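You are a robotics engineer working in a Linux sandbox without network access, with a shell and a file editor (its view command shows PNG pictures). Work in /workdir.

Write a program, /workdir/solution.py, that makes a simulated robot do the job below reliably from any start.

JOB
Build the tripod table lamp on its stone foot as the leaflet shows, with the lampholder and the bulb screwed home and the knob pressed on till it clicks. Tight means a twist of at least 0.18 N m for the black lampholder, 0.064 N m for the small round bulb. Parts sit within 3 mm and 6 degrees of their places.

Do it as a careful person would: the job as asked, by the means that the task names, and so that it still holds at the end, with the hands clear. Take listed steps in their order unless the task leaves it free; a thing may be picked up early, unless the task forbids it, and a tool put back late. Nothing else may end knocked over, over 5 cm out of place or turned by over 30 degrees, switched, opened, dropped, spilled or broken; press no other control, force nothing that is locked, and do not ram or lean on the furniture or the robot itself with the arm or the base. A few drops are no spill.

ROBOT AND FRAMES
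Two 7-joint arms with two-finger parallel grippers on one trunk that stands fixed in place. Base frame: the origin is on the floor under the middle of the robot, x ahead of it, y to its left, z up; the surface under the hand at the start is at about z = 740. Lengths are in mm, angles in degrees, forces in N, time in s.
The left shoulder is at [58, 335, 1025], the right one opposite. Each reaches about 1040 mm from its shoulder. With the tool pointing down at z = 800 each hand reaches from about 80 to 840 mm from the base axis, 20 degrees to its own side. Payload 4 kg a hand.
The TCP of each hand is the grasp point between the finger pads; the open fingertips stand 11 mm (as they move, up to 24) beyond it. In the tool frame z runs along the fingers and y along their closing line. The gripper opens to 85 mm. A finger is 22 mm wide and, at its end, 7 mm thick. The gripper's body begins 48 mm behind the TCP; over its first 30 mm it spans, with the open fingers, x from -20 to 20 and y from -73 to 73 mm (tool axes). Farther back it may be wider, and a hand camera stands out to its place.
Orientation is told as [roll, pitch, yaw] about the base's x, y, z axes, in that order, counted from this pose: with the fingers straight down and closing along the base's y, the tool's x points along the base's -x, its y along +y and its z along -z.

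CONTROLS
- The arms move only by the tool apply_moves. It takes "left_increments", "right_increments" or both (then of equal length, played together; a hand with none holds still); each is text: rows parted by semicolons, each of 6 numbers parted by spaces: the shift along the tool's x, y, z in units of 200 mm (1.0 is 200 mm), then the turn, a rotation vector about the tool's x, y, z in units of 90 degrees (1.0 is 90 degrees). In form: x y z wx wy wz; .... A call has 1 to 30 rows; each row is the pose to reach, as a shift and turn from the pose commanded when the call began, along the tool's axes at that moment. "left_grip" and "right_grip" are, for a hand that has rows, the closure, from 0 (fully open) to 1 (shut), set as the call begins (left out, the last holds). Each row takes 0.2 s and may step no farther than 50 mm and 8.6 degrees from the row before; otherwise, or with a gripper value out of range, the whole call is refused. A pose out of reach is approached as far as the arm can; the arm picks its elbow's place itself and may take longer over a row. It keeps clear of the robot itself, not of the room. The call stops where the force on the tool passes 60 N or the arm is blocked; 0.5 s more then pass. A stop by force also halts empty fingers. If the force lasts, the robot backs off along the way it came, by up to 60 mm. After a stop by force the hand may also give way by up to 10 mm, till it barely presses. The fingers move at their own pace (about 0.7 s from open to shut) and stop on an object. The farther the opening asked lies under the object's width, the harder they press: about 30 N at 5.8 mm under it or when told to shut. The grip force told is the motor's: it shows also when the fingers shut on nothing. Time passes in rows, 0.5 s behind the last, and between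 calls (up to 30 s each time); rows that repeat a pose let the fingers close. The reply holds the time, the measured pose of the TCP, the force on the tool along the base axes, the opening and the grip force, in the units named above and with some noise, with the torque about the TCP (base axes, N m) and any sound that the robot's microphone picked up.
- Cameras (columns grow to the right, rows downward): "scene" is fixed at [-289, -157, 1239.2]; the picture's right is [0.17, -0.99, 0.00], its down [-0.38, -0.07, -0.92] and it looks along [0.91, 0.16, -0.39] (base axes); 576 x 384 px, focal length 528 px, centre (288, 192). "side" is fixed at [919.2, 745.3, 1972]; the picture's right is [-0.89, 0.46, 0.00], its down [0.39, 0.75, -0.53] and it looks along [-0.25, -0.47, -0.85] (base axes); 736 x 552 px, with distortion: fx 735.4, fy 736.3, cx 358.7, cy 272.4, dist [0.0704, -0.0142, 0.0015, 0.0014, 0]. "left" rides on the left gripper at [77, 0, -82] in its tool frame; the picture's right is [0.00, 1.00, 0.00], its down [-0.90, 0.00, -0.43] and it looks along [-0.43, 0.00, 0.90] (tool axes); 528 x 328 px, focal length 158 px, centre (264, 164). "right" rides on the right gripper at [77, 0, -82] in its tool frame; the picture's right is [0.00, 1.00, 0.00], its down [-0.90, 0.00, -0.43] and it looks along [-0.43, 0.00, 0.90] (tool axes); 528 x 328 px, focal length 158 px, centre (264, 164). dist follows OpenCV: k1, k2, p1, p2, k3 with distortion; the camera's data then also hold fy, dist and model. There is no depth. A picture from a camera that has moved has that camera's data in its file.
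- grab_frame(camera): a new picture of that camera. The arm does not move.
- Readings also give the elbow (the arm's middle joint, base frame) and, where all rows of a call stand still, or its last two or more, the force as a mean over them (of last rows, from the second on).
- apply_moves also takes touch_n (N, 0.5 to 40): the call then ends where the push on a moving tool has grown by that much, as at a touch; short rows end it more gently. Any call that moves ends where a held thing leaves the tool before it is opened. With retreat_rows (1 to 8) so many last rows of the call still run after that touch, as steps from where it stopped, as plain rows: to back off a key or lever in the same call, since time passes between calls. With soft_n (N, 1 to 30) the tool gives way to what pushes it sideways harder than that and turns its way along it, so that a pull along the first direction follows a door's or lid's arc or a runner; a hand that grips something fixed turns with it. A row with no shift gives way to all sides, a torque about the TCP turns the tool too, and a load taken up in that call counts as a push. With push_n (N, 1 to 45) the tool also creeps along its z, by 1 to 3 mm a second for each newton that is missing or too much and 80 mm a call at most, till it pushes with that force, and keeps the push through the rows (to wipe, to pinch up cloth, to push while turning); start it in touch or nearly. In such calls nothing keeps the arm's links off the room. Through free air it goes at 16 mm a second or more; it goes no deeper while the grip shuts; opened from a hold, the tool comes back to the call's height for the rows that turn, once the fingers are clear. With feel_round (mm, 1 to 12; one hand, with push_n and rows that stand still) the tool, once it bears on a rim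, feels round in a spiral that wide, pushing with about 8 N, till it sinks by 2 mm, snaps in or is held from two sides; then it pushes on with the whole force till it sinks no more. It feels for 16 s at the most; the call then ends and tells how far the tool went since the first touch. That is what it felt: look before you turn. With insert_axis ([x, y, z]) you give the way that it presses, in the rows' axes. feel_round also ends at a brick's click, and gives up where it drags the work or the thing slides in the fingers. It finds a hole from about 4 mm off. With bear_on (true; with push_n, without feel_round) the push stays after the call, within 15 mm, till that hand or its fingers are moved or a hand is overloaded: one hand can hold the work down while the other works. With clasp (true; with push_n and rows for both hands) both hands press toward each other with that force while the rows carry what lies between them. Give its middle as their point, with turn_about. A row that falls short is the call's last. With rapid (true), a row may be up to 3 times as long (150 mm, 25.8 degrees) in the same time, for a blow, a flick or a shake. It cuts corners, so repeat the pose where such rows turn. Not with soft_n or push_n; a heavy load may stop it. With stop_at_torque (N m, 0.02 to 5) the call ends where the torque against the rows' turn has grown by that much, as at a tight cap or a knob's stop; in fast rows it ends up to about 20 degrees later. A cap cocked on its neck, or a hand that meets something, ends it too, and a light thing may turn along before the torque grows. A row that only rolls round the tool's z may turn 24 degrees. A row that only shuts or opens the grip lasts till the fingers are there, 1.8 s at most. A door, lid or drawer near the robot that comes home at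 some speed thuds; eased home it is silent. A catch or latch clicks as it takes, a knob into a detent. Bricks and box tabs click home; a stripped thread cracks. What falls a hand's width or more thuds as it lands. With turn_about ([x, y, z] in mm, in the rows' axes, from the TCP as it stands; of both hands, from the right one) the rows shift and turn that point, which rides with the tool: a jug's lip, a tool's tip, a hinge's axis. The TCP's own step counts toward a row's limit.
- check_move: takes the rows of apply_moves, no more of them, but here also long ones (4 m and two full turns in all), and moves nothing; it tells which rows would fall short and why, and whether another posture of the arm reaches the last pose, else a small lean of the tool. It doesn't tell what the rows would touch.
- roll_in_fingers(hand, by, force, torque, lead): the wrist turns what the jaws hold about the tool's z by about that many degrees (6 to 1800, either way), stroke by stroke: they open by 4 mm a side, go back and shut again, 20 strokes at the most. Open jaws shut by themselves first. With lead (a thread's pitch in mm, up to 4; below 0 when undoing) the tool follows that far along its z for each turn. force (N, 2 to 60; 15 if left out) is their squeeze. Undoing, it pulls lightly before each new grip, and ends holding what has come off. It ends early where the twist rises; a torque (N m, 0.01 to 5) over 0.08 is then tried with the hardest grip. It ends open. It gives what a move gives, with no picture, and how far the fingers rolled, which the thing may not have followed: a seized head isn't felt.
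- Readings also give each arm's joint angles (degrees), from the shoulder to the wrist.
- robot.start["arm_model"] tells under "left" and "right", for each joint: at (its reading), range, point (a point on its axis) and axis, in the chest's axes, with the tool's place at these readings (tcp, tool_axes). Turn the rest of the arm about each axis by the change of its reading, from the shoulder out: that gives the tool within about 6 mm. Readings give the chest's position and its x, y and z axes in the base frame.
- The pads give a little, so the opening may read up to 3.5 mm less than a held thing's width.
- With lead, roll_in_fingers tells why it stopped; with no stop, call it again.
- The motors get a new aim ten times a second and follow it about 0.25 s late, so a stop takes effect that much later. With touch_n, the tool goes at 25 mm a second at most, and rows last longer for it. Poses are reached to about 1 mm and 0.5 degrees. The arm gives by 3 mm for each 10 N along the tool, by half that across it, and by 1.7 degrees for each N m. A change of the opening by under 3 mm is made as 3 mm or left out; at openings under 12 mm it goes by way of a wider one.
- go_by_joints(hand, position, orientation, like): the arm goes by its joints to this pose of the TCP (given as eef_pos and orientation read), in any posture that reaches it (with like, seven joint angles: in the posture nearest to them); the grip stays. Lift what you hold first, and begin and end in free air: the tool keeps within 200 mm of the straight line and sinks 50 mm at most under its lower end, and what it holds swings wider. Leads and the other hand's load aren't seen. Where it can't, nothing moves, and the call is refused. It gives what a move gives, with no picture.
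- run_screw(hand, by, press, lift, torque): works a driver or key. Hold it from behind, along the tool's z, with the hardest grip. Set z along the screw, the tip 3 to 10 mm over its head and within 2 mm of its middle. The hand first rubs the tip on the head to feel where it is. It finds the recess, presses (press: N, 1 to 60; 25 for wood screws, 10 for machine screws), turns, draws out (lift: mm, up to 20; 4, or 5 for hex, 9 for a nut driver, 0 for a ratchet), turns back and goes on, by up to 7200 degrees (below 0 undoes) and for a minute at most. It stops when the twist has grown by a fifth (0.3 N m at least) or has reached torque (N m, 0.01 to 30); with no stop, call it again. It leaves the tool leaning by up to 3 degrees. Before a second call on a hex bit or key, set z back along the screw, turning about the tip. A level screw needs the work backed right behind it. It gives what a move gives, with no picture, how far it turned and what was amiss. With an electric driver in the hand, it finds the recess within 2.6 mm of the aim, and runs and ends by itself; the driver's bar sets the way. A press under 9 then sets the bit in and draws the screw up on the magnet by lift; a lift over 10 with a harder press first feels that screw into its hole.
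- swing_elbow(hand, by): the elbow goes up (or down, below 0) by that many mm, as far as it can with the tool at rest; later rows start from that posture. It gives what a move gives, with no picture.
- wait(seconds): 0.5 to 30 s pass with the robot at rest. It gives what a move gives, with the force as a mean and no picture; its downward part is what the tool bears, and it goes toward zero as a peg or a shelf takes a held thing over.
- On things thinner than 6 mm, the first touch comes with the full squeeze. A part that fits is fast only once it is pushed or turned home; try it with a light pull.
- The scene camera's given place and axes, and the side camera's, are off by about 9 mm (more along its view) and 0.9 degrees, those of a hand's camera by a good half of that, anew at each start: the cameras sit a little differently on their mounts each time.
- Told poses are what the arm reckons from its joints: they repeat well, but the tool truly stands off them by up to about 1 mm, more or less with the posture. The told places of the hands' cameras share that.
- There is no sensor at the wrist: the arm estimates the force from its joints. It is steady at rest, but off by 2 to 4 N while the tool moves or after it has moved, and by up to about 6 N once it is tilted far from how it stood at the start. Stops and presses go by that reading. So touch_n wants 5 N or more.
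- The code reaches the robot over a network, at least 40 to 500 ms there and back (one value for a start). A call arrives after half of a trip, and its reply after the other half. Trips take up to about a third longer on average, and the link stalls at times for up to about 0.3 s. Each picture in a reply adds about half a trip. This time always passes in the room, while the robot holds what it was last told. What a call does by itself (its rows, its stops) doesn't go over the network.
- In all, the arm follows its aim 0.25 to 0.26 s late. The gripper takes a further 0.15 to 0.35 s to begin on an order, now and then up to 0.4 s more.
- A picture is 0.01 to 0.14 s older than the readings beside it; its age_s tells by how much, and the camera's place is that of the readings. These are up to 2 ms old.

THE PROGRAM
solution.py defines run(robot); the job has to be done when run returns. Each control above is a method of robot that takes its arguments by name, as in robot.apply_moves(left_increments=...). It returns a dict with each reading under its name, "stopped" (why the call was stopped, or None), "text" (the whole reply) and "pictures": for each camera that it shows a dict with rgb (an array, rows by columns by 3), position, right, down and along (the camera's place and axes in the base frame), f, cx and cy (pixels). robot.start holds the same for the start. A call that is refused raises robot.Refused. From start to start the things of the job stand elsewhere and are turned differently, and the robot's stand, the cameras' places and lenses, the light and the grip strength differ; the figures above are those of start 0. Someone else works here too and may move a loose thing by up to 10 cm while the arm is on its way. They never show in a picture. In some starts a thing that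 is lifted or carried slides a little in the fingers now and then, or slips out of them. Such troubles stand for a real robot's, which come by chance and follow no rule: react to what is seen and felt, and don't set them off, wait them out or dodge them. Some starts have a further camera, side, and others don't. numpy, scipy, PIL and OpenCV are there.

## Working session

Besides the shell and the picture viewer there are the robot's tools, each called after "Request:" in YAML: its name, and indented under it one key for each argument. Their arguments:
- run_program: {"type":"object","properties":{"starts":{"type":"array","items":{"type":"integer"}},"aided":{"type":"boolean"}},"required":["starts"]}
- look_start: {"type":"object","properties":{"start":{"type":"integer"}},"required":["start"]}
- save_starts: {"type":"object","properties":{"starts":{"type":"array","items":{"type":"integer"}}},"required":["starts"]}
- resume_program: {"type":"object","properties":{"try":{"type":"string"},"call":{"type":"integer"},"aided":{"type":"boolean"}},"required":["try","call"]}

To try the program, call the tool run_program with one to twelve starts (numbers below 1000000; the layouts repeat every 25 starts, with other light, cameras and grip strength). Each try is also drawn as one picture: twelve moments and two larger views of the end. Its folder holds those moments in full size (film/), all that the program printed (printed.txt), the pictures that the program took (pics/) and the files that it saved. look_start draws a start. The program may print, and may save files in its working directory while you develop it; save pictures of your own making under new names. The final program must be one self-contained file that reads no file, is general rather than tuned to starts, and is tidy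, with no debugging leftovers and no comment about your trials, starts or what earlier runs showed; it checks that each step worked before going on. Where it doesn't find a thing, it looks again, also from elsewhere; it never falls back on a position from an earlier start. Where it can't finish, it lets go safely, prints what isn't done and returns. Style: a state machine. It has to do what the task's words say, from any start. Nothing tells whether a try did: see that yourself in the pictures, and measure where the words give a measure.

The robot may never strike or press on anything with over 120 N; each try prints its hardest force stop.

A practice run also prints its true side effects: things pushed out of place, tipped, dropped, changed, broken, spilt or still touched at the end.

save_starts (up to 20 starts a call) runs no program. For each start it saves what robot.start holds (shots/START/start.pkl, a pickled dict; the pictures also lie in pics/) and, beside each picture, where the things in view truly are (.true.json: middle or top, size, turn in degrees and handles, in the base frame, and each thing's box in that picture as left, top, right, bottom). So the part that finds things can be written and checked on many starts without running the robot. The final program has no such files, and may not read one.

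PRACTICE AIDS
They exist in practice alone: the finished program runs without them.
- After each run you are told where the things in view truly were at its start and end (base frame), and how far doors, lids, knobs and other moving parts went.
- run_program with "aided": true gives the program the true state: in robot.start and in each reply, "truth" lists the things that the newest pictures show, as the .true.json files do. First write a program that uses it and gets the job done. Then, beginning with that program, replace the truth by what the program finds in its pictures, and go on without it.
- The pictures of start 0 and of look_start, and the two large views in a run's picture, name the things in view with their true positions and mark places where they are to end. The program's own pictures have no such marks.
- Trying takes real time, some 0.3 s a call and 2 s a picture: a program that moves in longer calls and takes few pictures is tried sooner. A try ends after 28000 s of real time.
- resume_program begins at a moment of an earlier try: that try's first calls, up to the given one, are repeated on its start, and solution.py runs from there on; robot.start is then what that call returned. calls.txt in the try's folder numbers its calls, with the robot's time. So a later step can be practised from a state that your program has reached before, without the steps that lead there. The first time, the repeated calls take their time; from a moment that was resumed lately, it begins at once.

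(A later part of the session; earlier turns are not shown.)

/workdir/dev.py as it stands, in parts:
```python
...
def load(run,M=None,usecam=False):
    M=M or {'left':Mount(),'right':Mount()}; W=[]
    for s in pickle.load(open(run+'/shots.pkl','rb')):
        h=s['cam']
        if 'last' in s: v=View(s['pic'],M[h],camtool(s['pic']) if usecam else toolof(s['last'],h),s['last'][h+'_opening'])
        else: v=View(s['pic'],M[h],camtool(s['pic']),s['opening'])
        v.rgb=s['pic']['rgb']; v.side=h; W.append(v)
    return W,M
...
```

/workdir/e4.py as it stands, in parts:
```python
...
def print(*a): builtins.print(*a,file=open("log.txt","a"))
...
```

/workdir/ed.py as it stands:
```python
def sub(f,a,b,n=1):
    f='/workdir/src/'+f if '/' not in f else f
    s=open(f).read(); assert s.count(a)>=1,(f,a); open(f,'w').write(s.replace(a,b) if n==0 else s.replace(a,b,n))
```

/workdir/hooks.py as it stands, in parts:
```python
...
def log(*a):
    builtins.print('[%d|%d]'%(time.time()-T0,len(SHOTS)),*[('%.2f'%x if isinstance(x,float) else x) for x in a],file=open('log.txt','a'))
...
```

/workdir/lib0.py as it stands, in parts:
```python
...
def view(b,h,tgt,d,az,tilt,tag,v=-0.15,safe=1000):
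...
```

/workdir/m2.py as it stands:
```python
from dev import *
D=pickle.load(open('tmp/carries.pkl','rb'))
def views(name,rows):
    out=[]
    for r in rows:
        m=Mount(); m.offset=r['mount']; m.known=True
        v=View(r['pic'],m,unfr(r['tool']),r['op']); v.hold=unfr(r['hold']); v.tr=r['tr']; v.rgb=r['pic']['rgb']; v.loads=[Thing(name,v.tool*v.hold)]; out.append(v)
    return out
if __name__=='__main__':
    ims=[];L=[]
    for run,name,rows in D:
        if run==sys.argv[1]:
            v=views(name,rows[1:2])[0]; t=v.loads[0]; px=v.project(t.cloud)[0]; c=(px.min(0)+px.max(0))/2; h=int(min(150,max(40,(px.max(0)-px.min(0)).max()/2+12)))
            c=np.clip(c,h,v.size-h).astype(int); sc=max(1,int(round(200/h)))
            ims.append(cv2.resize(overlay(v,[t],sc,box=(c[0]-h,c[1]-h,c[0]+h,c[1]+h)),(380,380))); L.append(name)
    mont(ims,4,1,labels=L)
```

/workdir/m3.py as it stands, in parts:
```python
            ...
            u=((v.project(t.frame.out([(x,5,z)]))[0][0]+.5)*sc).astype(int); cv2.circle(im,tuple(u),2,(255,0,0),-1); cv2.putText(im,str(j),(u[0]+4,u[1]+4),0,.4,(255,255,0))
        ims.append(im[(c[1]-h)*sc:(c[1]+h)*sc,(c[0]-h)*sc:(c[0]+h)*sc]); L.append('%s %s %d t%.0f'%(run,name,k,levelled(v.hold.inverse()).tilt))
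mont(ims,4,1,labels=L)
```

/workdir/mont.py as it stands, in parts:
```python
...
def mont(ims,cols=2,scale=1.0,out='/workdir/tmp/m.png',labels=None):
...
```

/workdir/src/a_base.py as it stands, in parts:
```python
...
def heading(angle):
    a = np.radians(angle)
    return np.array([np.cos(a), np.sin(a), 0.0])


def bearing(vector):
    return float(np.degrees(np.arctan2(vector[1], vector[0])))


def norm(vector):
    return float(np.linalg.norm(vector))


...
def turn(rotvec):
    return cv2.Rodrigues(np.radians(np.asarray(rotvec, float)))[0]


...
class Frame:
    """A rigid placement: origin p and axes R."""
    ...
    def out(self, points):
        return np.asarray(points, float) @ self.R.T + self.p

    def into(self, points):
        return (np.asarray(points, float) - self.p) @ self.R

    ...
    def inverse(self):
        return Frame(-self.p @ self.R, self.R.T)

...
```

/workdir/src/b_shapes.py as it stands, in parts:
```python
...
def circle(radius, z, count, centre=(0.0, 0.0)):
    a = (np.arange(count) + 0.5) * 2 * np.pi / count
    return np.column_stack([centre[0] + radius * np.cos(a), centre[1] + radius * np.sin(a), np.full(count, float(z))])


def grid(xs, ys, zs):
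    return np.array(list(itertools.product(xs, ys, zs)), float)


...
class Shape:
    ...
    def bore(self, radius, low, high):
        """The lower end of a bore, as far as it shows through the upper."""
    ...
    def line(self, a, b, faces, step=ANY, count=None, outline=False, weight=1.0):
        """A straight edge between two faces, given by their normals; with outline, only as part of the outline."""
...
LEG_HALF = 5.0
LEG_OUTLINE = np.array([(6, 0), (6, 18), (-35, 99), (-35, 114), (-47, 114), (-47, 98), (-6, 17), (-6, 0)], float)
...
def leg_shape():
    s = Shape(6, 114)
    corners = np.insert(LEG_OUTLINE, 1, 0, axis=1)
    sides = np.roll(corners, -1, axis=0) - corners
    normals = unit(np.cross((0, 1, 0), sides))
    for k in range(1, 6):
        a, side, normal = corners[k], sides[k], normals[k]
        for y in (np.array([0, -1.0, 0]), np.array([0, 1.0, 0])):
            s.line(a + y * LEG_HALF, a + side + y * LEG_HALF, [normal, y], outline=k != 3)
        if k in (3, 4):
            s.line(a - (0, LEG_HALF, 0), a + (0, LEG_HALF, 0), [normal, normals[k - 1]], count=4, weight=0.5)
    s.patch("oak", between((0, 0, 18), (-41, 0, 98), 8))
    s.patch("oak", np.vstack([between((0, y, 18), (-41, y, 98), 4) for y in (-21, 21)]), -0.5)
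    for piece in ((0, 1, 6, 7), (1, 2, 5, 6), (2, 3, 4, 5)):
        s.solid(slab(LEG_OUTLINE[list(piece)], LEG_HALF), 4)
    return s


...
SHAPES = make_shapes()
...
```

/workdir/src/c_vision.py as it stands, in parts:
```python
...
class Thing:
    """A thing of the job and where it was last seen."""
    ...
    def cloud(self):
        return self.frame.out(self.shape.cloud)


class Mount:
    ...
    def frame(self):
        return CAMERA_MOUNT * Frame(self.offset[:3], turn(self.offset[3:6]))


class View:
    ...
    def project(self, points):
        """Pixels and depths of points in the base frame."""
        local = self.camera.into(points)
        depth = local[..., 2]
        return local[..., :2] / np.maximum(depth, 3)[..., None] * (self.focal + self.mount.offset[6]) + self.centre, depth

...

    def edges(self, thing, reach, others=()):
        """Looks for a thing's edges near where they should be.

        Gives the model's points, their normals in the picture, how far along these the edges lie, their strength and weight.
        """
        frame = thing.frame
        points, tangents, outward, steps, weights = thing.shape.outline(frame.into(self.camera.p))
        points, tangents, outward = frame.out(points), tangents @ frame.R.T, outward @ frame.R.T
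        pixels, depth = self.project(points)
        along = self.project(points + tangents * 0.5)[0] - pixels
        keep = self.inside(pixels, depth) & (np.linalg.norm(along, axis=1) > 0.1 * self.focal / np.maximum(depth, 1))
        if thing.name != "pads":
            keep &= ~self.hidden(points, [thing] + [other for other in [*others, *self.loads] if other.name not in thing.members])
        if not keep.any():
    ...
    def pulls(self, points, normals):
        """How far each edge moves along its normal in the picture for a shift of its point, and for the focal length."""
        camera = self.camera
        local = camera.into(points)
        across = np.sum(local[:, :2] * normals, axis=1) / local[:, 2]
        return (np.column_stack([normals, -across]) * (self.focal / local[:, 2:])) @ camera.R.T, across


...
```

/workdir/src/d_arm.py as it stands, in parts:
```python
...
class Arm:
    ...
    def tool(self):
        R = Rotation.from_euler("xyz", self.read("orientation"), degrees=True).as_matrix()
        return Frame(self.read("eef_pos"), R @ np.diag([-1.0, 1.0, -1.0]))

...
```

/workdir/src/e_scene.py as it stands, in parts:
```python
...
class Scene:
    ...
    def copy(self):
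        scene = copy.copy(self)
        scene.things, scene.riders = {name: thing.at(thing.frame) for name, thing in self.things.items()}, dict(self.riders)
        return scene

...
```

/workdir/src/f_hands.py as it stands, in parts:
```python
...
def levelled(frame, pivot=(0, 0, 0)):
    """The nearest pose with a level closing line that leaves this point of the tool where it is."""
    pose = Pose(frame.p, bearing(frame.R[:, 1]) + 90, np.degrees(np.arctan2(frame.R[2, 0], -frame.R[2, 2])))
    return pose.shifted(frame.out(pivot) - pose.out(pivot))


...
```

View /workdir/tmp/m.png

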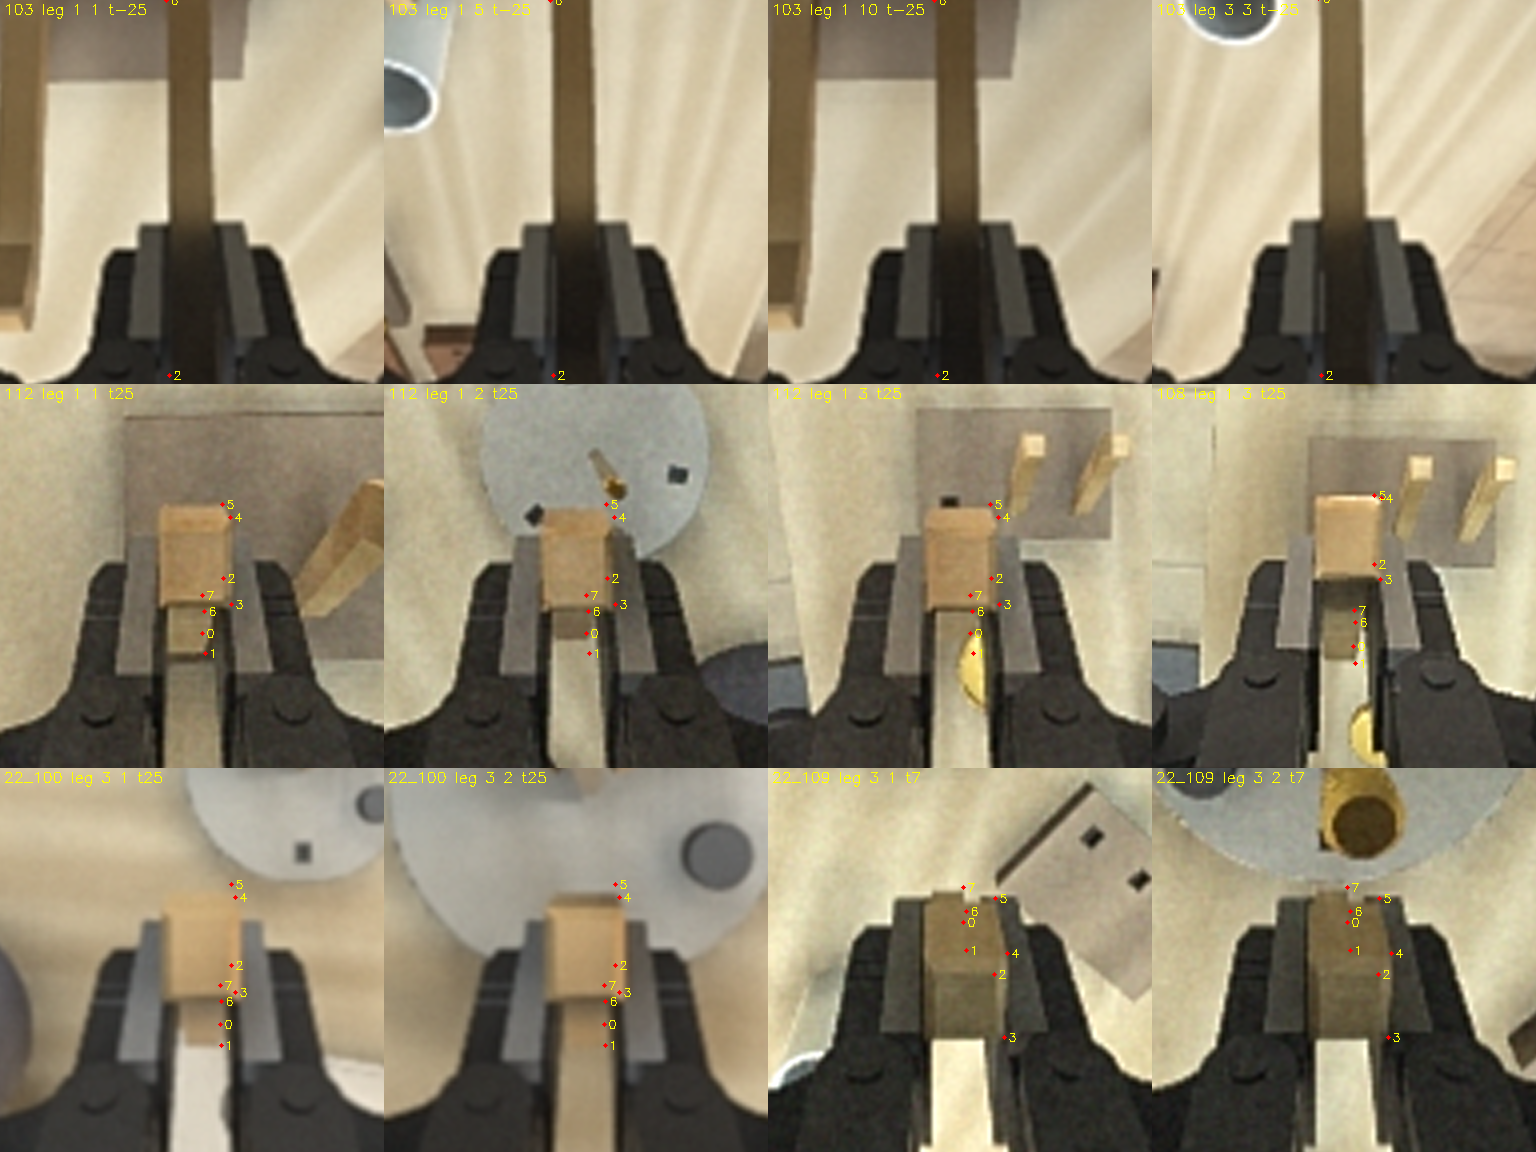

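```bash
cd /workdir && cp -r src tmp/src_022 && cat ed.py && python3 - <<'EOF'
from ed import sub
sub('src/b_shapes.py','''    for k in range(1, 6):
        a, side, normal = corners[k], sides[k], normals[k]
        for y in (np.array([0, -1.0, 0]), np.array([0, 1.0, 0])):
            s.line(a + y * LEG_HALF, a + side + y * LEG_HALF, [normal, y], outline=k != 3)
        if k in (3, 4):
            s.line(a - (0, LEG_HALF, 0), a + (0, LEG_HALF, 0), [normal, normals[k - 1]], count=4, weight=0.5)
''','''    for k, (a, side, normal) in enumerate(zip(corners, sides, normals)):
        for y in (np.array([0, -1.0, 0]), np.array([0, 1.0, 0])) if 0 < k < 6 else ():
            s.line(a + y * LEG_HALF, a + side + y * LEG_HALF, [normal, y], count=4 if k == 3 else None, outline=k != 3)
        s.line(a - (0, LEG_HALF, 0), a + (0, LEG_HALF, 0), [normal, normals[k - 1]], count=5, outline=k not in (3, 4), weight=0.5)
''')
sub('src/c_vision.py','''    def edges(self, thing, reach, others=()):
        """Looks for a thing's edges near where they should be.

        Gives the model's points, their normals in the picture, how far along these the edges lie, their strength and weight.
        """
        frame''','''    def edges(self, thing, reach, others=()):
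        """Looks for a thing's edges near where they should be.

        Gives the model's points, their normals in the picture, how far along these the edges lie, their strength and weight.
        """
        frame''')
EOF
cat > m4.py <<'EOF'
from m2 import *
for n,r,lo,hi in (('cover',13.7,0,32),('bead',4.5,0,16),('sleeve',4.5,0,16),('shade',73.5,0,95)):
    SHAPES[n].bore(r,lo,hi)
    if n!='shade': pass
def imprint(view,load):
    sh=copy.copy(load.shape); sh.solids=sh.solids if load.name.startswith('leg') else []
    t=Thing(load.name,load.frame,sh)
    points,normals,shift,strength,w=view.edges(t,2.0)
    pull=view.pulls(points,normals)[0]
    sure=np.clip((strength-4)/6,0,1)
    points=points+pull*(sure*shift/(pull**2).sum(1))[:,None]
    return view.tool.into(points),normals,0.4+0.6*sure
C=8.; GAIN=25.; SP=np.array([2.5,4,4.]); POW=0.5
def scores(view,marks,slides):
    P,n,w=marks; a=np.radians(slides[:,2:]); c,s=np.cos(a),np.sin(a)
    Q=np.stack([P[:,0]*c+P[:,2]*s+slides[:,:1],P[:,1]+0*c,P[:,2]*c-P[:,0]*s+slides[:,1:2]],-1)
    px=view.project(view.tool.out(Q))[0].astype(np.float32); n=n.astype(np.float32)
    A,B=[cv2.remap(view.image,*np.moveaxis(px+k*n,-1,0),cv2.INTER_CUBIC,borderMode=cv2.BORDER_REPLICATE) for k in (-.5,.5)]
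    g=np.linalg.norm(A-B,axis=-1)
    return GAIN*(np.log(1+g/C)@w)/w.sum()-0.5*((slides/SP)**2).sum(1)
def track(view,marks):
    G=grid(np.arange(-6,6.1,.6),np.arange(-8,12.1,1),np.arange(-10,10.1,1)); s=scores(view,marks,G)
    best=G[s.argmax()]
    for k in (1,.4):
        G=best+grid(*[np.linspace(-1,1,9)]*3)*np.array([.8,1.2,1.2])*k; s=scores(view,marks,G); best=G[s.argmax()]
    return best,s.max()-scores(view,marks,np.zeros((1,3)))[0]
def slid(hold,d): return Frame((d[0],0,d[1]),turn((0,d[2],0)))*hold
def describe(v,d):
    h=slid(v.hold,d); sh=v.loads[0].shape; mid=(sh.cloud.min(0)+sh.cloud.max(0))/2; az=heading(bearing(v.tool.R[:,1])+90)
    m=(v.tool*h).out(mid)-(v.tool*v.hold).out(mid); b=(v.tool*h).p-(v.tool*v.hold).p
    return m@az,m[2],d[2],b@az
if __name__=='__main__':
  for run,name,rows in D:
    if sys.argv[1] not in run or (len(sys.argv)>2 and sys.argv[2] not in name) or len(rows)<3: continue
    V=views(name,rows); t=time.time(); M=imprint(V[1],V[1].loads[0]); l1='';l2=''
    t0=np.mean([v.tr for v in V[:2]],0) if V[0].tr else None
    for v in V[2:]:
        d,m=track(v,M); l1+='%4.1f %4.1f %4.1f b%4.1f %2d|'%(*describe(v,d),m)
        if v.tr: l2+='%4.0f %4.0f %4.0f         |'%tuple(np.array(v.tr)-t0)
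    print('%s %-6s n%3d'%(run,name,len(M[0])),l1); 
    if l2 and np.abs(np.array([v.tr for v in V if v.tr])-t0).max()>1.7: print(' '*15,l2)
EOF
time python3 m4.py 108; python3 m4.py 112
```

```text
def sub(f,a,b,n=1):
    f='/workdir/src/'+f if '/' not in f else f
    s=open(f).read(); assert s.count(a)>=1,(f,a); open(f,'w').write(s.replace(a,b) if n==0 else s.replace(a,b,n))
108 knob   n 10 -0.0  0.4  0.4 b 0.0  0| 0.1  0.5  0.1 b 0.1  0| 0.2  1.6  1.1 b 0.4  1| 0.2  1.2 -0.3 b 0.1  0| 0.2  1.6  0.8 b 0.3  1| 0.1  0.1  0.2 b 0.1  0| 0.0  0.5  0.6 b 0.1  0|-0.0  0.1 -0.4 b-0.1  0|-0.1 -0.9 -0.1 b-0.1  0|
                  -0    0    2         |   0    0    2         |  -0    1    2         |   0   -0    2         |  -1    0    2         |  -0   -0    2         |  -1    1    2         |  -0   -0    4         |   0   -0    4         |
108 collar n 36 -0.4 -0.9 -2.3 b-0.7  0|-0.3 -0.4 -1.4 b-0.5  0|-0.2  0.0 -1.7 b-0.4  0|-0.1  0.1 -1.4 b-0.3  0|-0.5 -0.4 -2.3 b-0.8  0|-0.1 -0.1 -1.6 b-0.3  0|-0.4 -0.5 -1.1 b-0.6  0|-0.4 -0.8 -2.0 b-0.7  0|-0.1 -0.2  0.1 b-0.1  0|
108 bead   n 47 -0.7  2.0  3.0 b-0.3 15|-1.0  1.1  2.9 b-0.6 10|-1.8  3.1  3.5 b-1.3 29|-1.8  2.6  3.1 b-1.4 21|-1.9  3.5  5.3 b-1.2 32|-1.9  2.9  5.1 b-1.2 25|-1.8  3.5  3.3 b-1.4 23|-1.9  3.1  4.4 b-1.2 23|-1.8  3.0  3.7 b-1.3 21|
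                  -2    1    4         |  -1    1    3         |  -3    3    5         |  -1    3    5         |  -3    3    5         |  -3    3    5         |  -3    3    6         |  -2    3    5         |  -2    3    5         |
108 cup    n 51  0.1 -0.0  0.6 b 0.1  0| 0.1  0.2  1.1 b 0.3  0| 0.1  0.4  0.7 b 0.2  0| 0.1  0.1  1.1 b 0.2  0|-0.6  0.1  0.9 b-0.5  5|-0.5  0.2  1.9 b-0.3  6|-0.5  0.2  1.6 b-0.3  4|-0.5  0.3  2.1 b-0.3  6|-1.0 -1.7 -0.8 b-1.1  9|
                   1   -0    0         |   1    0    0         |   0    0    0         |  -0    0    0         |  -1    0    0         |  -0   -1    1         |   0   -0    0         |  -1   -0    1         |  -1   -3    2         |
108 holder n 20 -0.0  0.0 -0.6 b-0.2  0| 0.1 -0.1 -0.3 b 0.0  1| 0.2  0.2 -0.2 b 0.1  0|-0.0 -0.1 -0.7 b-0.2  0|-0.1 -0.2 -0.3 b-0.2  0|-0.1 -0.2  0.1 b-0.1  0|-0.1 -0.2 -0.3 b-0.2  0| 0.2  0.2 -0.2 b 0.2  0|-0.1 -0.2 -0.3 b-0.2  0|
108 cover  n 75 -0.1  0.2 -0.8 b-0.3  0|-0.2 -0.3 -0.4 b-0.3  0| 0.5  1.6 -1.1 b 0.2  0|-0.5  0.7  0.6 b-0.3  3|-1.1  2.8 -0.2 b-1.2 13|-1.6  2.0  0.2 b-1.5 15|-1.8  1.5  0.1 b-1.8 14|-1.3  2.9  0.4 b-1.2 11|-1.4  2.5  0.4 b-1.3 12|
                   0    0    1         |   1   -0    0         |  -0    0    0         |  -0    1    1         |  -1    2    1         |  -2    2    1         |  -1    3    1         |  -2    2    1         |  -1    3    1         |
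108 tube   n116  0.2 -0.6  0.0 b 0.2  0| 0.1 -0.1  0.0 b 0.1  0| 0.3 -0.9  0.0 b 0.3  1| 0.1 -1.1 -0.2 b-0.0  0| 0.1 -0.1  0.0 b 0.1  0| 0.1 -0.4  0.0 b 0.1  0| 0.1 -0.8  0.0 b 0.1  0| 0.1 -0.2  0.0 b 0.1  0| 0.1 -0.5  0.0 b 0.1  0|
108 shade  n148  0.1 -5.5  0.5 b 0.5 22| 0.1 -5.4  0.5 b 0.5 21| 0.1 -5.7  0.5 b 0.5 22|
                   0   -6    0         |  -0   -6    0         |   1   -6    0         |
108 leg 1  n 36 -0.2 -0.6 -0.1 b-0.3  0| 0.1 -0.8  0.1 b 0.2  0|-6.1  1.0 -6.2 b-12.0  2|-0.3 -2.3 -0.1 b-0.5  1| 0.0 -0.1  0.0 b 0.0  0|-0.7 -3.4 -0.2 b-0.9  1| 0.0  0.0  0.0 b 0.0  0| 0.1 -0.8  0.1 b 0.2  0|-0.3 -1.5 -0.1 b-0.5  0|
108 leg 3  n 38 -0.2 -1.0  0.1 b-0.1  0|-0.0 -0.1  0.0 b-0.0  0| 0.0 -0.4  0.2 b 0.2  0| 0.0 -0.4  0.2 b 0.2  0|-0.0 -0.6  0.2 b 0.2  0| 0.0 -0.3  0.1 b 0.1  0|-0.1 -0.6  0.2 b 0.1  0|-0.0 -0.1  0.0 b-0.0  0|-0.0 -0.1  0.0 b-0.0  0|
22_108 knob   n 13  0.0 -0.1  0.4 b 0.0  0|
22_108 leg 1  n 36 -0.5 -0.6 -0.4 b-0.9  0|
22_108 leg 2  n 29  1.2  0.4  1.1 b 2.3  0|
22_108 leg 3  n 36 -0.4 -1.0  0.1 b-0.2  1|
22_108 collar n 40 -0.1 -1.2 -0.5 b-0.1  0|
22_108 bead   n 47 -0.3 -0.7 -0.5 b-0.3  0|
22_108 sleeve n 32  3.7  0.4  6.6 b 4.6  2|
22_108 cup    n 51  0.0 -0.1 -0.7 b-0.0  0|
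22_108 holder n 24  0.5  0.6  0.2 b 0.5  0|
22_108 cover  n 68 -0.0  0.7 -0.1 b-0.0  0|
22_108 bulb   n 23 -0.5 -0.7 -0.5 b-0.8  1|
22_108 tube   n116  0.3 -0.0  0.1 b 0.4  0|-2.6  0.0 -4.0 b-5.9  4|-2.6 -0.0 -3.9 b-5.7  7|-2.6  0.0 -4.0 b-5.9  6|-2.4 -2.7 -0.9 b-3.2 15|-2.4 -2.6 -0.9 b-3.2 15|-2.4 -2.7 -0.8 b-3.1 13|-1.3 -4.4  2.8 b 0.9  7| 0.9 -0.3  3.2 b 3.5  9|-1.5 -5.2  4.0 b 1.8 10|-5.1 -5.7 -3.4 b-7.8  7|-5.3 -5.5 -3.3 b-8.0 10|-5.3 -5.2 -3.2 b-7.8  9|-0.4 -4.2  3.2 b 2.2  6| 1.3 -1.2  3.8 b 4.4  9| 1.2 -0.5  4.0 b 4.4  9|
112 cup    n 50  0.2  1.5  2.5 b 0.5  0| 0.0  0.0 -0.1 b 0.0  0|-0.1 -2.0 -0.9 b-0.2  3|-0.2 -2.2 -1.6 b-0.4  3|-0.1 -2.1 -0.9 b-0.2  5|-0.0 -1.7 -0.4 b-0.0  2|-0.1 -1.9 -0.7 b-0.2  2|-0.1 -2.1 -1.2 b-0.3  4|-0.2 -1.6  0.7 b-0.1  6|
                  -0   -0    0         |  -0   -0    0         |  -0   -3    2         |  -0   -3    2         |  -1   -3    2         |  -0   -3    2         |   0   -3    2         |  -1   -3    2         |  -0   -3    2         |
112 holder n 20 -0.2 -0.3  0.0 b-0.2  0|-0.1 -0.2 -0.1 b-0.1  0| 0.2  0.2 -0.1 b 0.2  0| 0.1  0.4 -0.1 b 0.1  0|-0.4 -0.5 -0.2 b-0.4  0|-0.2 -0.3  0.0 b-0.2  0|-0.2 -0.2 -0.2 b-0.3  0|-0.2 -0.3  0.0 b-0.2  0| 0.0  0.2  0.1 b 0.0  0|
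112 cover  n 59  0.2  0.1 -0.8 b-0.1  0| 0.2  0.9  0.1 b 0.2  0| 0.3  0.4  0.3 b 0.3  0|-1.0  2.7  1.0 b-0.7  8|-0.6  3.6  0.6 b-0.5  5|-1.1  3.2  1.9 b-0.6  8|-0.9  3.8  1.4 b-0.5 11|-2.6  4.2  3.9 b-1.5 20|-2.8  3.8  3.4 b-1.9 21|
                  -0    0    0         |  -0    0    0         |  -0    0    0         |  -1    2    2         |  -1    2    2         |  -1    3    2         |  -1    2    2         |  -3    4    4         |  -3    4    4         |
112 shade  n149  0.0 -0.0  0.1 b 0.1  0| 0.0  0.0  0.0 b 0.0  0| 0.0  0.0  0.0 b 0.0  0| 0.0  0.0  0.0 b 0.0  0| 0.0 -0.0  0.1 b 0.1  0|-0.0  0.0 -0.1 b-0.1  0| 0.0  0.0  0.0 b 0.0  0| 0.0  0.0  0.0 b 0.0  0| 0.0  0.0  0.0 b 0.0  0|
112 leg 1  n 33  1.2 -2.0  2.3 b 3.4 11| 4.8 -3.3  7.1 b11.9  9|-1.4 -2.6  4.8 b 3.4 11| 1.0 -2.2  2.3 b 3.3 13| 5.6 -4.2  8.2 b13.8 12| 0.9 -2.2  2.3 b 3.2 15| 1.0 -2.2  2.3 b 3.3 13| 4.9 -3.1  7.1 b12.0 11| 1.2 -1.5  2.3 b 3.4 13|
                   0   -2   -2         |   0   -2   -3         |   0   -2   -3         |   1   -2   -2         |   1   -2   -3         |   0   -3   -2         |   1   -2   -3         |   1   -2   -3         |   1   -2   -3         |
112 leg 3  n 33  0.0 -0.2  0.1 b 0.2  0|-0.0 -0.1  0.0 b-0.0  0|-0.2 -0.5  0.0 b-0.2  0| 0.0  0.0  0.0 b 0.0  0|-0.0 -0.2  0.0 b-0.0  0|-0.0 -0.1  0.0 b-0.0  0| 0.0 -0.2  0.1 b 0.2  0| 0.1 -0.0  0.1 b 0.3  0| 0.0  0.0  0.0 b 0.0  0|
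112 knob   n 13  0.1 -0.2 -0.7 b 0.0  0|-0.2 -0.2  0.3 b-0.1  0| 0.1  0.2 -0.4 b 0.1  0|-0.1 -0.2  0.2 b-0.1  0|-0.6 -1.1 -1.6 b-0.8  0|-0.5 -1.8 -0.2 b-0.6  1|-0.1 -0.4  0.5 b-0.1  0|-0.2 -0.2  0.3 b-0.1  0| 0.1  0.4  0.7 b 0.1  0|
112 collar n 41 -0.2 -0.4 -0.4 b-0.3  0|-0.1 -0.2 -1.0 b-0.2  0|-0.1  0.1 -0.6 b-0.1  0|-0.2 -0.6 -0.6 b-0.3  0| 0.0  0.3 -2.1 b-0.3  0|-0.2 -0.2 -0.9 b-0.3  0|-0.1 -0.0 -0.3 b-0.2  0|-0.1 -0.0 -1.0 b-0.2  0|-0.1 -0.4 -0.1 b-0.1  0|
112 bead   n 47  0.2  1.8  0.7 b 0.3  2| 0.0  1.3  0.6 b 0.1  1|-0.1  0.6  0.6 b 0.0  1| 0.1  1.3  0.8 b 0.3  1|-0.1  0.6  0.6 b 0.0  1| 0.0  1.3  0.6 b 0.1  1|-0.6  1.5  1.9 b-0.3 13|-0.6  1.3  1.8 b-0.4 13|-0.6  0.8  1.2 b-0.4  8|
112 sleeve n 32 -0.5 -1.0  0.3 b-0.4  0|-0.2 -0.3 -0.5 b-0.2  0| 0.2  1.0 -0.6 b 0.1  0| 0.0 -0.3  0.5 b 0.1  0| 0.5  1.9 -0.5 b 0.4  0|-0.8 -1.6  1.1 b-0.7  1|-0.0  0.8  0.5 b 0.1  1|-0.4 -1.2 -0.6 b-0.5  0|-0.2 -0.2 -0.5 b-0.3  0|
22_112 knob   n 13  0.0  0.2 -0.5 b-0.0  0|
22_112 leg 1  n 38  0.0 -0.6  0.2 b 0.2  0|
22_112 leg 2  n 31  0.1 -0.0 -0.3 b-0.2  0| 0.6 -2.2 -3.0 b-1.0 17| 0.6 -2.3 -2.8 b-0.9 14|-4.9 -3.6 -4.4 b-7.3  8|-1.5 -2.1 -2.5 b-4.1  8|-0.5  2.0 -1.4 b-1.9 10| 1.6 -3.5  0.3 b 1.9  4|-3.3 -8.5 -2.1 b-5.4  8|-4.2 -8.8 -1.5 b-5.7  6|-1.5  5.2 -4.3 b-5.8  6| 1.0 -8.3  1.1 b 2.1 10|-1.9 -9.5 -1.0 b-2.9 11|-1.4  5.0 -3.5 b-4.9  7|-0.4  6.1 -1.0 b-1.4 11|
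real	0m11.319s
user	0m15.038s
sys	0m1.075s
```

```bash
cd /workdir && (python3 m4.py 103; python3 m4.py 117;python3 m4.py 22_100;python3 m4.py 22_109) | cut -c1-240
```

```text
103 bulb   n 22 -0.1 -0.6  0.2 b 0.0  1| 0.1 -0.0  0.3 b 0.3  0|-0.9 -1.0 -0.8 b-1.4  1| 0.3  0.1  0.1 b 0.3  0|-0.8 -1.6  0.7 b-0.4  3| 0.1  0.1  0.0 b 0.2  0|-0.1 -0.5 -0.4 b-0.3  1| 0.2  0.1  0.2 b 0.3  0| 0.2  0.1  0.2 b 0.3  0|
103 tube   n 96  1.0  0.1  1.0 b 1.8  0| 0.2  0.2  0.1 b 0.3  0| 0.0  0.0 -0.1 b-0.1  0| 0.3  0.6  0.0 b 0.3  0|-0.8  0.0  0.6 b-0.4  8|-1.0 -0.3  0.5 b-0.6  8|-1.2 -0.7  0.1 b-1.1  7|-0.8 -0.2  0.4 b-0.5  7|-1.1  0.1  0.4 b-0.8 10|
103 shade  n164 -0.2 -4.5  0.0 b-0.2 16|-0.2 -4.6  0.0 b-0.2 18|-0.1 -4.5 -0.1 b-0.2 16|-0.2 -4.5  0.0 b-0.2 17|-0.1 -4.5  0.0 b-0.1 16|-0.1 -4.6 -0.1 b-0.2 17|-0.3 -4.4  0.0 b-0.3 15|-0.2 -4.7  0.0 b-0.2 17|-0.1 -4.6  0.0 b-0.1 18|
                  -0   -5    0         |  -0   -6    0         |  -1   -5    0         |   0   -6    0         |  -0   -5    0         |  -0   -5    0         |  -0   -6    0         |   0   -5    0         |   0   -5    0         |
103 leg 1  n 37  4.6  0.0  5.4 b 9.7  5|-0.6 -0.2  0.3 b-0.3  0|-2.3 -2.9  0.9 b-1.4  4|-2.1 -3.6 -1.8 b-3.9 14|-2.4 -3.7 -1.1 b-3.5 12|-2.2 -3.7 -1.9 b-4.0 10| 2.5 -4.0  4.6 b 6.9 11|-2.5 -3.7 -1.5 b-3.9 17|-4.2 -8.5 -2.3 b-6.5  7|
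                  -0    0    0         |   0   -0    0         |   0    0    0         |  -1   -4   -3         |  -1   -3   -3         |  -1   -3   -3         |  -1   -4   -3         |  -1   -4   -3         |  -3   -7   -2         |
103 leg 3  n 39  4.2  0.2  5.5 b 9.4  4|-0.7 -0.2  0.3 b-0.5  0|-2.0 -2.4  0.6 b-1.4  1|-1.5 -2.3  0.2 b-1.3  3|-0.9 -0.1  0.5 b-0.5  0| 0.0 -0.2 -0.8 b-0.7  0| 3.6  0.2  5.8 b 9.2  3|-0.7 -0.2  0.3 b-0.5  0|-2.4 -2.3  1.8 b-0.6  3|
103 knob   n 14 -0.3 -0.8 -1.2 b-0.4  0|-0.2 -0.6 -1.1 b-0.4  0|-0.2 -0.5 -1.1 b-0.4  0| 0.1  0.8 -1.2 b-0.0  0|-0.0  0.3 -1.0 b-0.2  0|-0.2 -0.5 -0.8 b-0.3  0|-0.2 -0.5 -1.1 b-0.4  0|-0.1 -0.0 -0.7 b-0.2  0|-0.1  0.2 -1.7 b-0.3  0|
103 collar n 36  0.1  0.0  0.3 b 0.1  0| 0.1  0.0  0.3 b 0.1  0| 0.1  0.1  0.1 b 0.1  0| 0.1 -0.3 -0.3 b 0.0  0|-0.0  0.3 -0.6 b-0.1  0|-0.1  0.0 -0.9 b-0.3  0| 0.1  0.0  0.3 b 0.1  0| 0.1 -0.2  0.5 b 0.1  0| 0.1  0.3  0.7 b 0.2  0|
103 bead   n 47 -0.1  0.6  0.4 b-0.1  0|-0.3  1.2  1.3 b-0.1  1|-0.0 -1.3 -5.3 b-0.8  4|-1.0  1.9  2.0 b-0.8  7|-0.7  1.8 -0.1 b-0.7  7|-0.9  0.9  0.1 b-0.9  6|-0.9  0.7  0.5 b-0.8  5|-1.0  0.6  0.9 b-0.8  8|-0.7  0.5  0.2 b-0.7  5|
103 sleeve n 33  0.0  0.9 -0.5 b-0.0  0|-0.0  0.5 -0.2 b-0.1  0| 0.1  0.5 -0.6 b 0.0  0|-0.1 -0.1 -0.4 b-0.1  0|-0.7  0.1 -1.5 b-0.9  6|-0.5  0.9 -0.3 b-0.6  4|-0.7 -2.2 -2.4 b-1.0  2|-0.7  0.3 -0.7 b-0.8  7|-0.7 -0.2 -1.1 b-0.8  4|
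103 cup    n 57 -1.4 -3.9 -0.2 b-1.4  2| 0.2  0.4  0.0 b 0.2  0| 0.4  1.2  1.9 b 0.6  0|-0.3 -0.2  0.0 b-0.3  0|-0.9 -1.0  0.2 b-0.8  0| 0.4  0.7  1.2 b 0.5  0|-1.4 -3.9 -0.2 b-1.4  2| 0.5  0.8  0.4 b 0.6  0|-0.1 -0.2  0.1 b-0.1  0|
103 holder n 21 -0.9 -1.1  1.8 b-0.4  1|-0.1 -0.1 -0.4 b-0.2  0|-0.4 -0.5  0.2 b-0.4  0|-0.1 -0.2 -0.3 b-0.2  0|-1.0 -1.3  1.8 b-0.5  1|-1.5 -2.0  3.0 b-0.6  1|-0.9 -1.1  1.8 b-0.4  1|-0.1 -0.1 -0.4 b-0.2  0|-0.1 -0.1 -0.1 b-0.1  0|
103 cover  n 60  0.5  0.4 -1.7 b 0.0  1|-0.4 -0.0  1.0 b-0.1  0| 0.4  0.8  0.3 b 0.4  0|-0.8 -1.4  0.3 b-0.7  0|-0.7 -1.0  0.5 b-0.5  0|-0.4  0.3  0.9 b-0.2  1| 0.5  0.4 -1.7 b 0.0  0|-0.9 -1.3  0.9 b-0.7  0|-0.2 -0.5 -0.2 b-0.3  0|
22_103 knob   n 14  0.5  0.6  0.4 b 0.5  0|
22_103 leg 1  n 39 -3.8 -6.6 -3.5 b-7.3 13|-0.0 -4.9 -0.3 b-0.3 15|-2.6 -5.7 -0.6 b-3.2 13|-0.2 -4.9  0.2 b-0.1 16|-1.4 -4.6 -0.5 b-1.9 11|-1.3 -4.5  0.8 b-0.5 12| 0.8 -3.9  0.6 b 1.4 12|-0.8 -4.2  0.2 b-0.6 13|-3.9 -9.8 -1.6 b-5.5 14|-3.8 
117 shade  n150 -1.4  0.0  0.3 b-1.1 16|-2.3  0.0  0.7 b-1.7 20|-2.3  0.1  0.7 b-1.7 21|-2.4  0.0  0.7 b-1.8 22|-2.4  0.2  0.7 b-1.8 21|-2.2 -0.0  0.6 b-1.7 24|-2.4  0.0  0.7 b-1.8 21|-2.3  0.1  0.7 b-1.7 21|-2.3 -0.1  0.7 b-1.8 25|
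                  -1   -0    1         |  -2   -0    1         |  -2   -0    1         |  -2    0    1         |  -2   -0    1         |  -2   -0    1         |  -2   -0    1         |  -2   -0    1         |  -2   -0    1         |
117 leg 1  n 33  1.6 -0.3  2.7 b 4.3 10| 2.1 -0.1  2.8 b 4.9  8| 1.6  0.1  2.5 b 4.1 10| 1.8  0.9  2.5 b 4.3  9| 1.6  0.3  2.5 b 4.1  8| 1.5 -0.1  2.3 b 3.8  8| 0.9 -1.8  2.4 b 3.2 10| 1.3  0.0  2.2 b 3.4 11| 1.2 -0.5  2.2 b 3.3  8|
                   1   -3   -2         |   1   -2   -2         |   1   -2   -3         |   1   -3   -2         |   1   -3   -2         |   1   -2   -3         |   1   -3   -2         |   1   -3   -3         |   0   -2   -3         |
117 leg 3  n 35  2.3  0.1  2.8 b 5.0  7| 6.4 -1.0  6.8 b13.2  6| 5.6  0.7  6.0 b11.6  6| 6.3 -0.3  6.7 b13.0  6| 2.0  0.4  2.6 b 4.5  8| 5.8  0.9  6.3 b12.1  8| 1.6 -1.1  2.4 b 4.0  6| 6.3 -0.2  6.7 b13.0  6| 2.0  0.4  2.4 b 4.3  9|
                   1   -3   -3         |   1   -3   -3         |   1   -3   -2         |   0   -3   -3         |   1   -3   -3         |   1   -3   -3         |  -0   -3   -2         |   1   -3   -2         |   1   -3   -2         |
117 knob   n 14 -0.3 -1.0 -2.0 b-0.6  0|-0.5 -1.0 -0.7 b-0.5  0|-0.3 -1.0 -2.0 b-0.6  0| 0.6  1.4 -2.8 b 0.3  1|-0.3 -1.0 -2.0 b-0.6  1|-0.8 -2.1 -0.8 b-0.9  0|-0.3 -1.0 -2.0 b-0.6  0| 0.0  0.1 -2.0 b-0.2  0| 0.1  0.2 -1.0 b-0.1  0|
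117 collar n 35  0.1 -1.0 -0.8 b 0.0  0|-0.1 -0.2 -0.3 b-0.2  0| 0.0 -0.9 -0.1 b 0.0  0|-0.1 -0.8 -1.5 b-0.3  0| 0.0 -0.6  0.5 b 0.1  0|-0.1 -0.3 -0.5 b-0.2  0| 0.1 -0.6 -0.5 b 0.0  0|-0.1 -0.3 -0.5 b-0.2  0| 0.0 -0.1  0.2 b 0.1  0|
117 bead   n 45  0.0  0.5 -0.1 b 0.0  0| 0.0  0.9  0.9 b 0.2  0|-0.2 -0.3  0.6 b-0.2  0|-0.0 -0.3 -0.5 b-0.1  0|-0.2 -0.3  0.8 b-0.1  0|-0.2 -0.6  0.8 b-0.1  0| 0.2  1.6  3.9 b 0.8  0| 0.0  0.9  1.1 b 0.2  0|-0.0 -0.1  0.1 b-0.0  0|
117 sleeve n 33 -0.2  0.3  0.1 b-0.2  0|-3.6  2.5 -9.4 b-4.9  5|-0.2  0.0 -0.5 b-0.3  0|-3.6  1.5 -10.8 b-5.0  5|-0.1  0.0 -0.7 b-0.2  0|-3.5  3.2 -8.7 b-4.7  7|-0.3  0.2  0.1 b-0.3  0|-3.6  2.5 -9.4 b-4.9  5|-0.2  0.3  0.6 b-0.2  2|
117 cup    n 51  0.2  0.9 -0.3 b 0.2  1| 1.6 -3.0  0.2 b 1.6  1|-0.3 -0.0 -1.1 b-0.4  1| 0.9 -3.7 -0.4 b 0.9  1|-0.6  0.1 -0.4 b-0.6  2|-0.5 -1.3  0.1 b-0.5  1|-0.5  0.5 -1.3 b-0.6  1|-0.9 -2.1 -1.9 b-1.1  8|-1.3 -2.3 -5.1 b-1.9 12|
                  -1   -0    0         |   0   -0    0         |  -2   -1    4         |  -0   -2    4         |  -1   -1    4         |  -1   -2    4         |  -1   -2    4         |  -2   -3    7         |  -1   -3    7         |
117 holder n 24 -0.3 -0.5 -0.2 b-0.3  0|-0.3 -0.1  0.2 b-0.2  0|-0.1  0.3  0.3 b 0.0  0|-0.1  0.3  0.3 b 0.0  1|-0.4 -0.1  0.3 b-0.3  0|-0.4 -0.1  0.3 b-0.3  0|-0.4 -0.1  0.3 b-0.3  0|-0.1  0.3  0.3 b 0.0  0|-0.1  0.3  0.3 b 0.0  1|
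117 cover  n 58 -0.0 -0.1 -0.6 b-0.2  0|-0.3 -0.9 -0.8 b-0.5  0| 0.2 -0.7 -0.6 b 0.1  1| 0.2  0.7 -0.2 b 0.1  0|-0.2 -0.2 -0.0 b-0.2  0|-0.4 -0.2 -0.1 b-0.4  0|-0.1 -0.9 -1.2 b-0.5  0|-0.3 -0.8 -0.2 b-0.4  0|-0.3 -0.4 -0.1 b-0.3  0|
117 tube   n 91  0.1  0.5 -0.1 b-0.0  0|-0.1  0.2 -0.2 b-0.2  0|-0.6 -4.4  3.0 b 1.8 11|-0.6 -3.9  3.0 b 1.8 13|-0.6 -4.0  3.0 b 1.8  8|-0.7 -4.1  3.0 b 1.7  9|-0.7 -4.0  3.2 b 1.9  9|-0.8 -4.3  3.0 b 1.6 11| 1.9 -2.3  4.1 b 5.2  5|
                  -0    0    0         |  -1   -0    0         |  -1   -4    3         |  -1   -4    3         |  -1   -5    3         |  -1   -4    4         |  -1   -5    3         |  -1   -4    3         |  -2  -10    6         |
22_117 knob   n 14  0.2  1.6  0.1 b 0.2  2|
22_117 leg 1  n 34 -1.4 -0.6 -1.4 b-2.8  0|
22_117 leg 2  n 37  2.3 -2.9  2.3 b 4.5  4|
22_117 leg 3  n 29  0.6 -1.1  0.5 b 1.0  0|
22_117 collar n 36 -0.1 -0.7 -1.5 b-0.3  0|-0.9 -0.9 -0.2 b-0.9  4|-0.9 -0.8  0.3 b-0.9  5|-1.1 -1.2 -1.1 b-1.2  4|-1.1 -0.4 -1.5 b-1.3  4|-0.8 -0.0  0.9 b-0.6  6|-1.1 -0.4 -1.5 b-1.3  5|-0.7  1.2  0.0 b-0.7  5|-0.7  0.9  0.5 b-0.7  7|-1.1 
22_100 knob   n 14 -0.0 -0.0  0.4 b 0.0  0|
22_100 leg 1  n 37 -0.4  1.4 -1.2 b-1.6  3|
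22_100 leg 2  n 36  0.0  0.0  0.0 b 0.0  0|
22_100 leg 3  n 33  6.6 -5.3  7.8 b14.6  4|
22_100 collar n 40  0.1 -0.1 -0.8 b 0.0  0|
22_100 bead   n 46  0.3  0.7 -0.5 b 0.3  0|
22_100 sleeve n 30 -0.1 -0.2 -0.1 b-0.2  0|
22_100 cup    n 51 -0.0 -0.2 -0.4 b-0.1  0|
22_100 holder n 20 -0.1  0.1 -0.2 b-0.1  0|
22_100 cover  n 64  0.0 -0.1  0.4 b 0.1  0|
22_100 bulb   n 22 -0.5 -0.8 -0.5 b-0.7  1|
22_100 tube   n 97 -0.1 -0.2  0.0 b-0.1  0|
22_100 shade  n149  0.0 -0.0  0.1 b 0.1  0|
22_109 knob   n 14  0.3  0.7  0.1 b 0.3  0|
22_109 leg 1  n 32  0.6 -0.7  0.9 b 1.5  0|
22_109 leg 2  n 34  0.1  0.2  0.1 b 0.1  0|
22_109 leg 3  n 33  0.1  0.1  0.0 b 0.1  0|
22_109 collar n 36 -0.0 -0.0  0.1 b-0.0  0|
22_109 bead   n 45  0.0  0.1 -0.5 b-0.0  0|
22_109 sleeve n 29  0.1  0.4 -0.7 b 0.0  0|
22_109 cup    n 50 -0.0 -0.3 -0.6 b-0.1  0|
22_109 holder n 21 -0.2 -0.1  0.0 b-0.2  0|
22_109 cover  n 62  0.2  0.4  1.1 b 0.5  1|
22_109 bulb   n 22  0.1 -0.0  0.4 b 0.3  0|
22_109 tube   n101  0.0  0.1  0.0 b 0.0  0|
22_109 shade  n148 -0.0  0.1  0.1 b 0.1  0|
```

```bash
cd /workdir && cat > m5.py <<'EOF'
from m2 import *
ims=[];L=[]
for run,name,ks in (('22_103','leg 1',(1,2,3,6)),('22_112','leg 2',(1,2,3,6)),('103','leg 3',(1,2,4,5)),('117','leg 3',(1,2,3,4))):
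    rows=[r for a,b,r in D if a==run and b==name][0]; V=views(name,[rows[k] for k in ks])
    for k,v in zip(ks,V):
        t=v.loads[0]; c=v.project(t.frame.out([(0,0,9)]))[0][0].astype(int); h=30; sc=6
        a=np.clip(v.rgb*1.3,0,255).astype(np.uint8)[c[1]-h:c[1]+h,c[0]-h//2:c[0]+h//2]
        y=np.clip((v.tones[...,2]+.3)*350,0,255).astype(np.uint8)[c[1]-h:c[1]+h,c[0]-h//2:c[0]+h//2]
        im=cv2.resize(np.hstack([a,np.dstack([y]*3)]),None,fx=sc,fy=sc,interpolation=cv2.INTER_CUBIC)
        for j,(x,z) in enumerate(LEG_OUTLINE):
            u=((v.project(t.frame.out([(x,5,z)]))[0][0]-(c[0]-h//2,c[1]-h)+.5)*sc).astype(int); cv2.circle(im,tuple(u),2,(255,0,0),-1); cv2.putText(im,str(j),(u[0]+4,u[1]+4),0,.4,(255,255,0))
        ims.append(im); L.append('%s %s %d t%.0f'%(run,name,k,levelled(v.hold.inverse()).tilt))
mont(ims,4,1,labels=L)
EOF
python3 m5.py; ls runs/022_start103/pics | head; ls runs/022_start103/film | head -30
```

```text
000_left.json
000_left.png
000_right.json
000_right.png
000_scene.json
000_scene.png
000_side.json
000_side.png
011_left.json
011_left.png
00_0s.png
01_30s.png
02_84s.png
03_111s.png
04_167s.png
05_232s.png
06_289s.png
07_396s.png
08_490s.png
09_604s.png
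10_829s.png
11_875s.png
```

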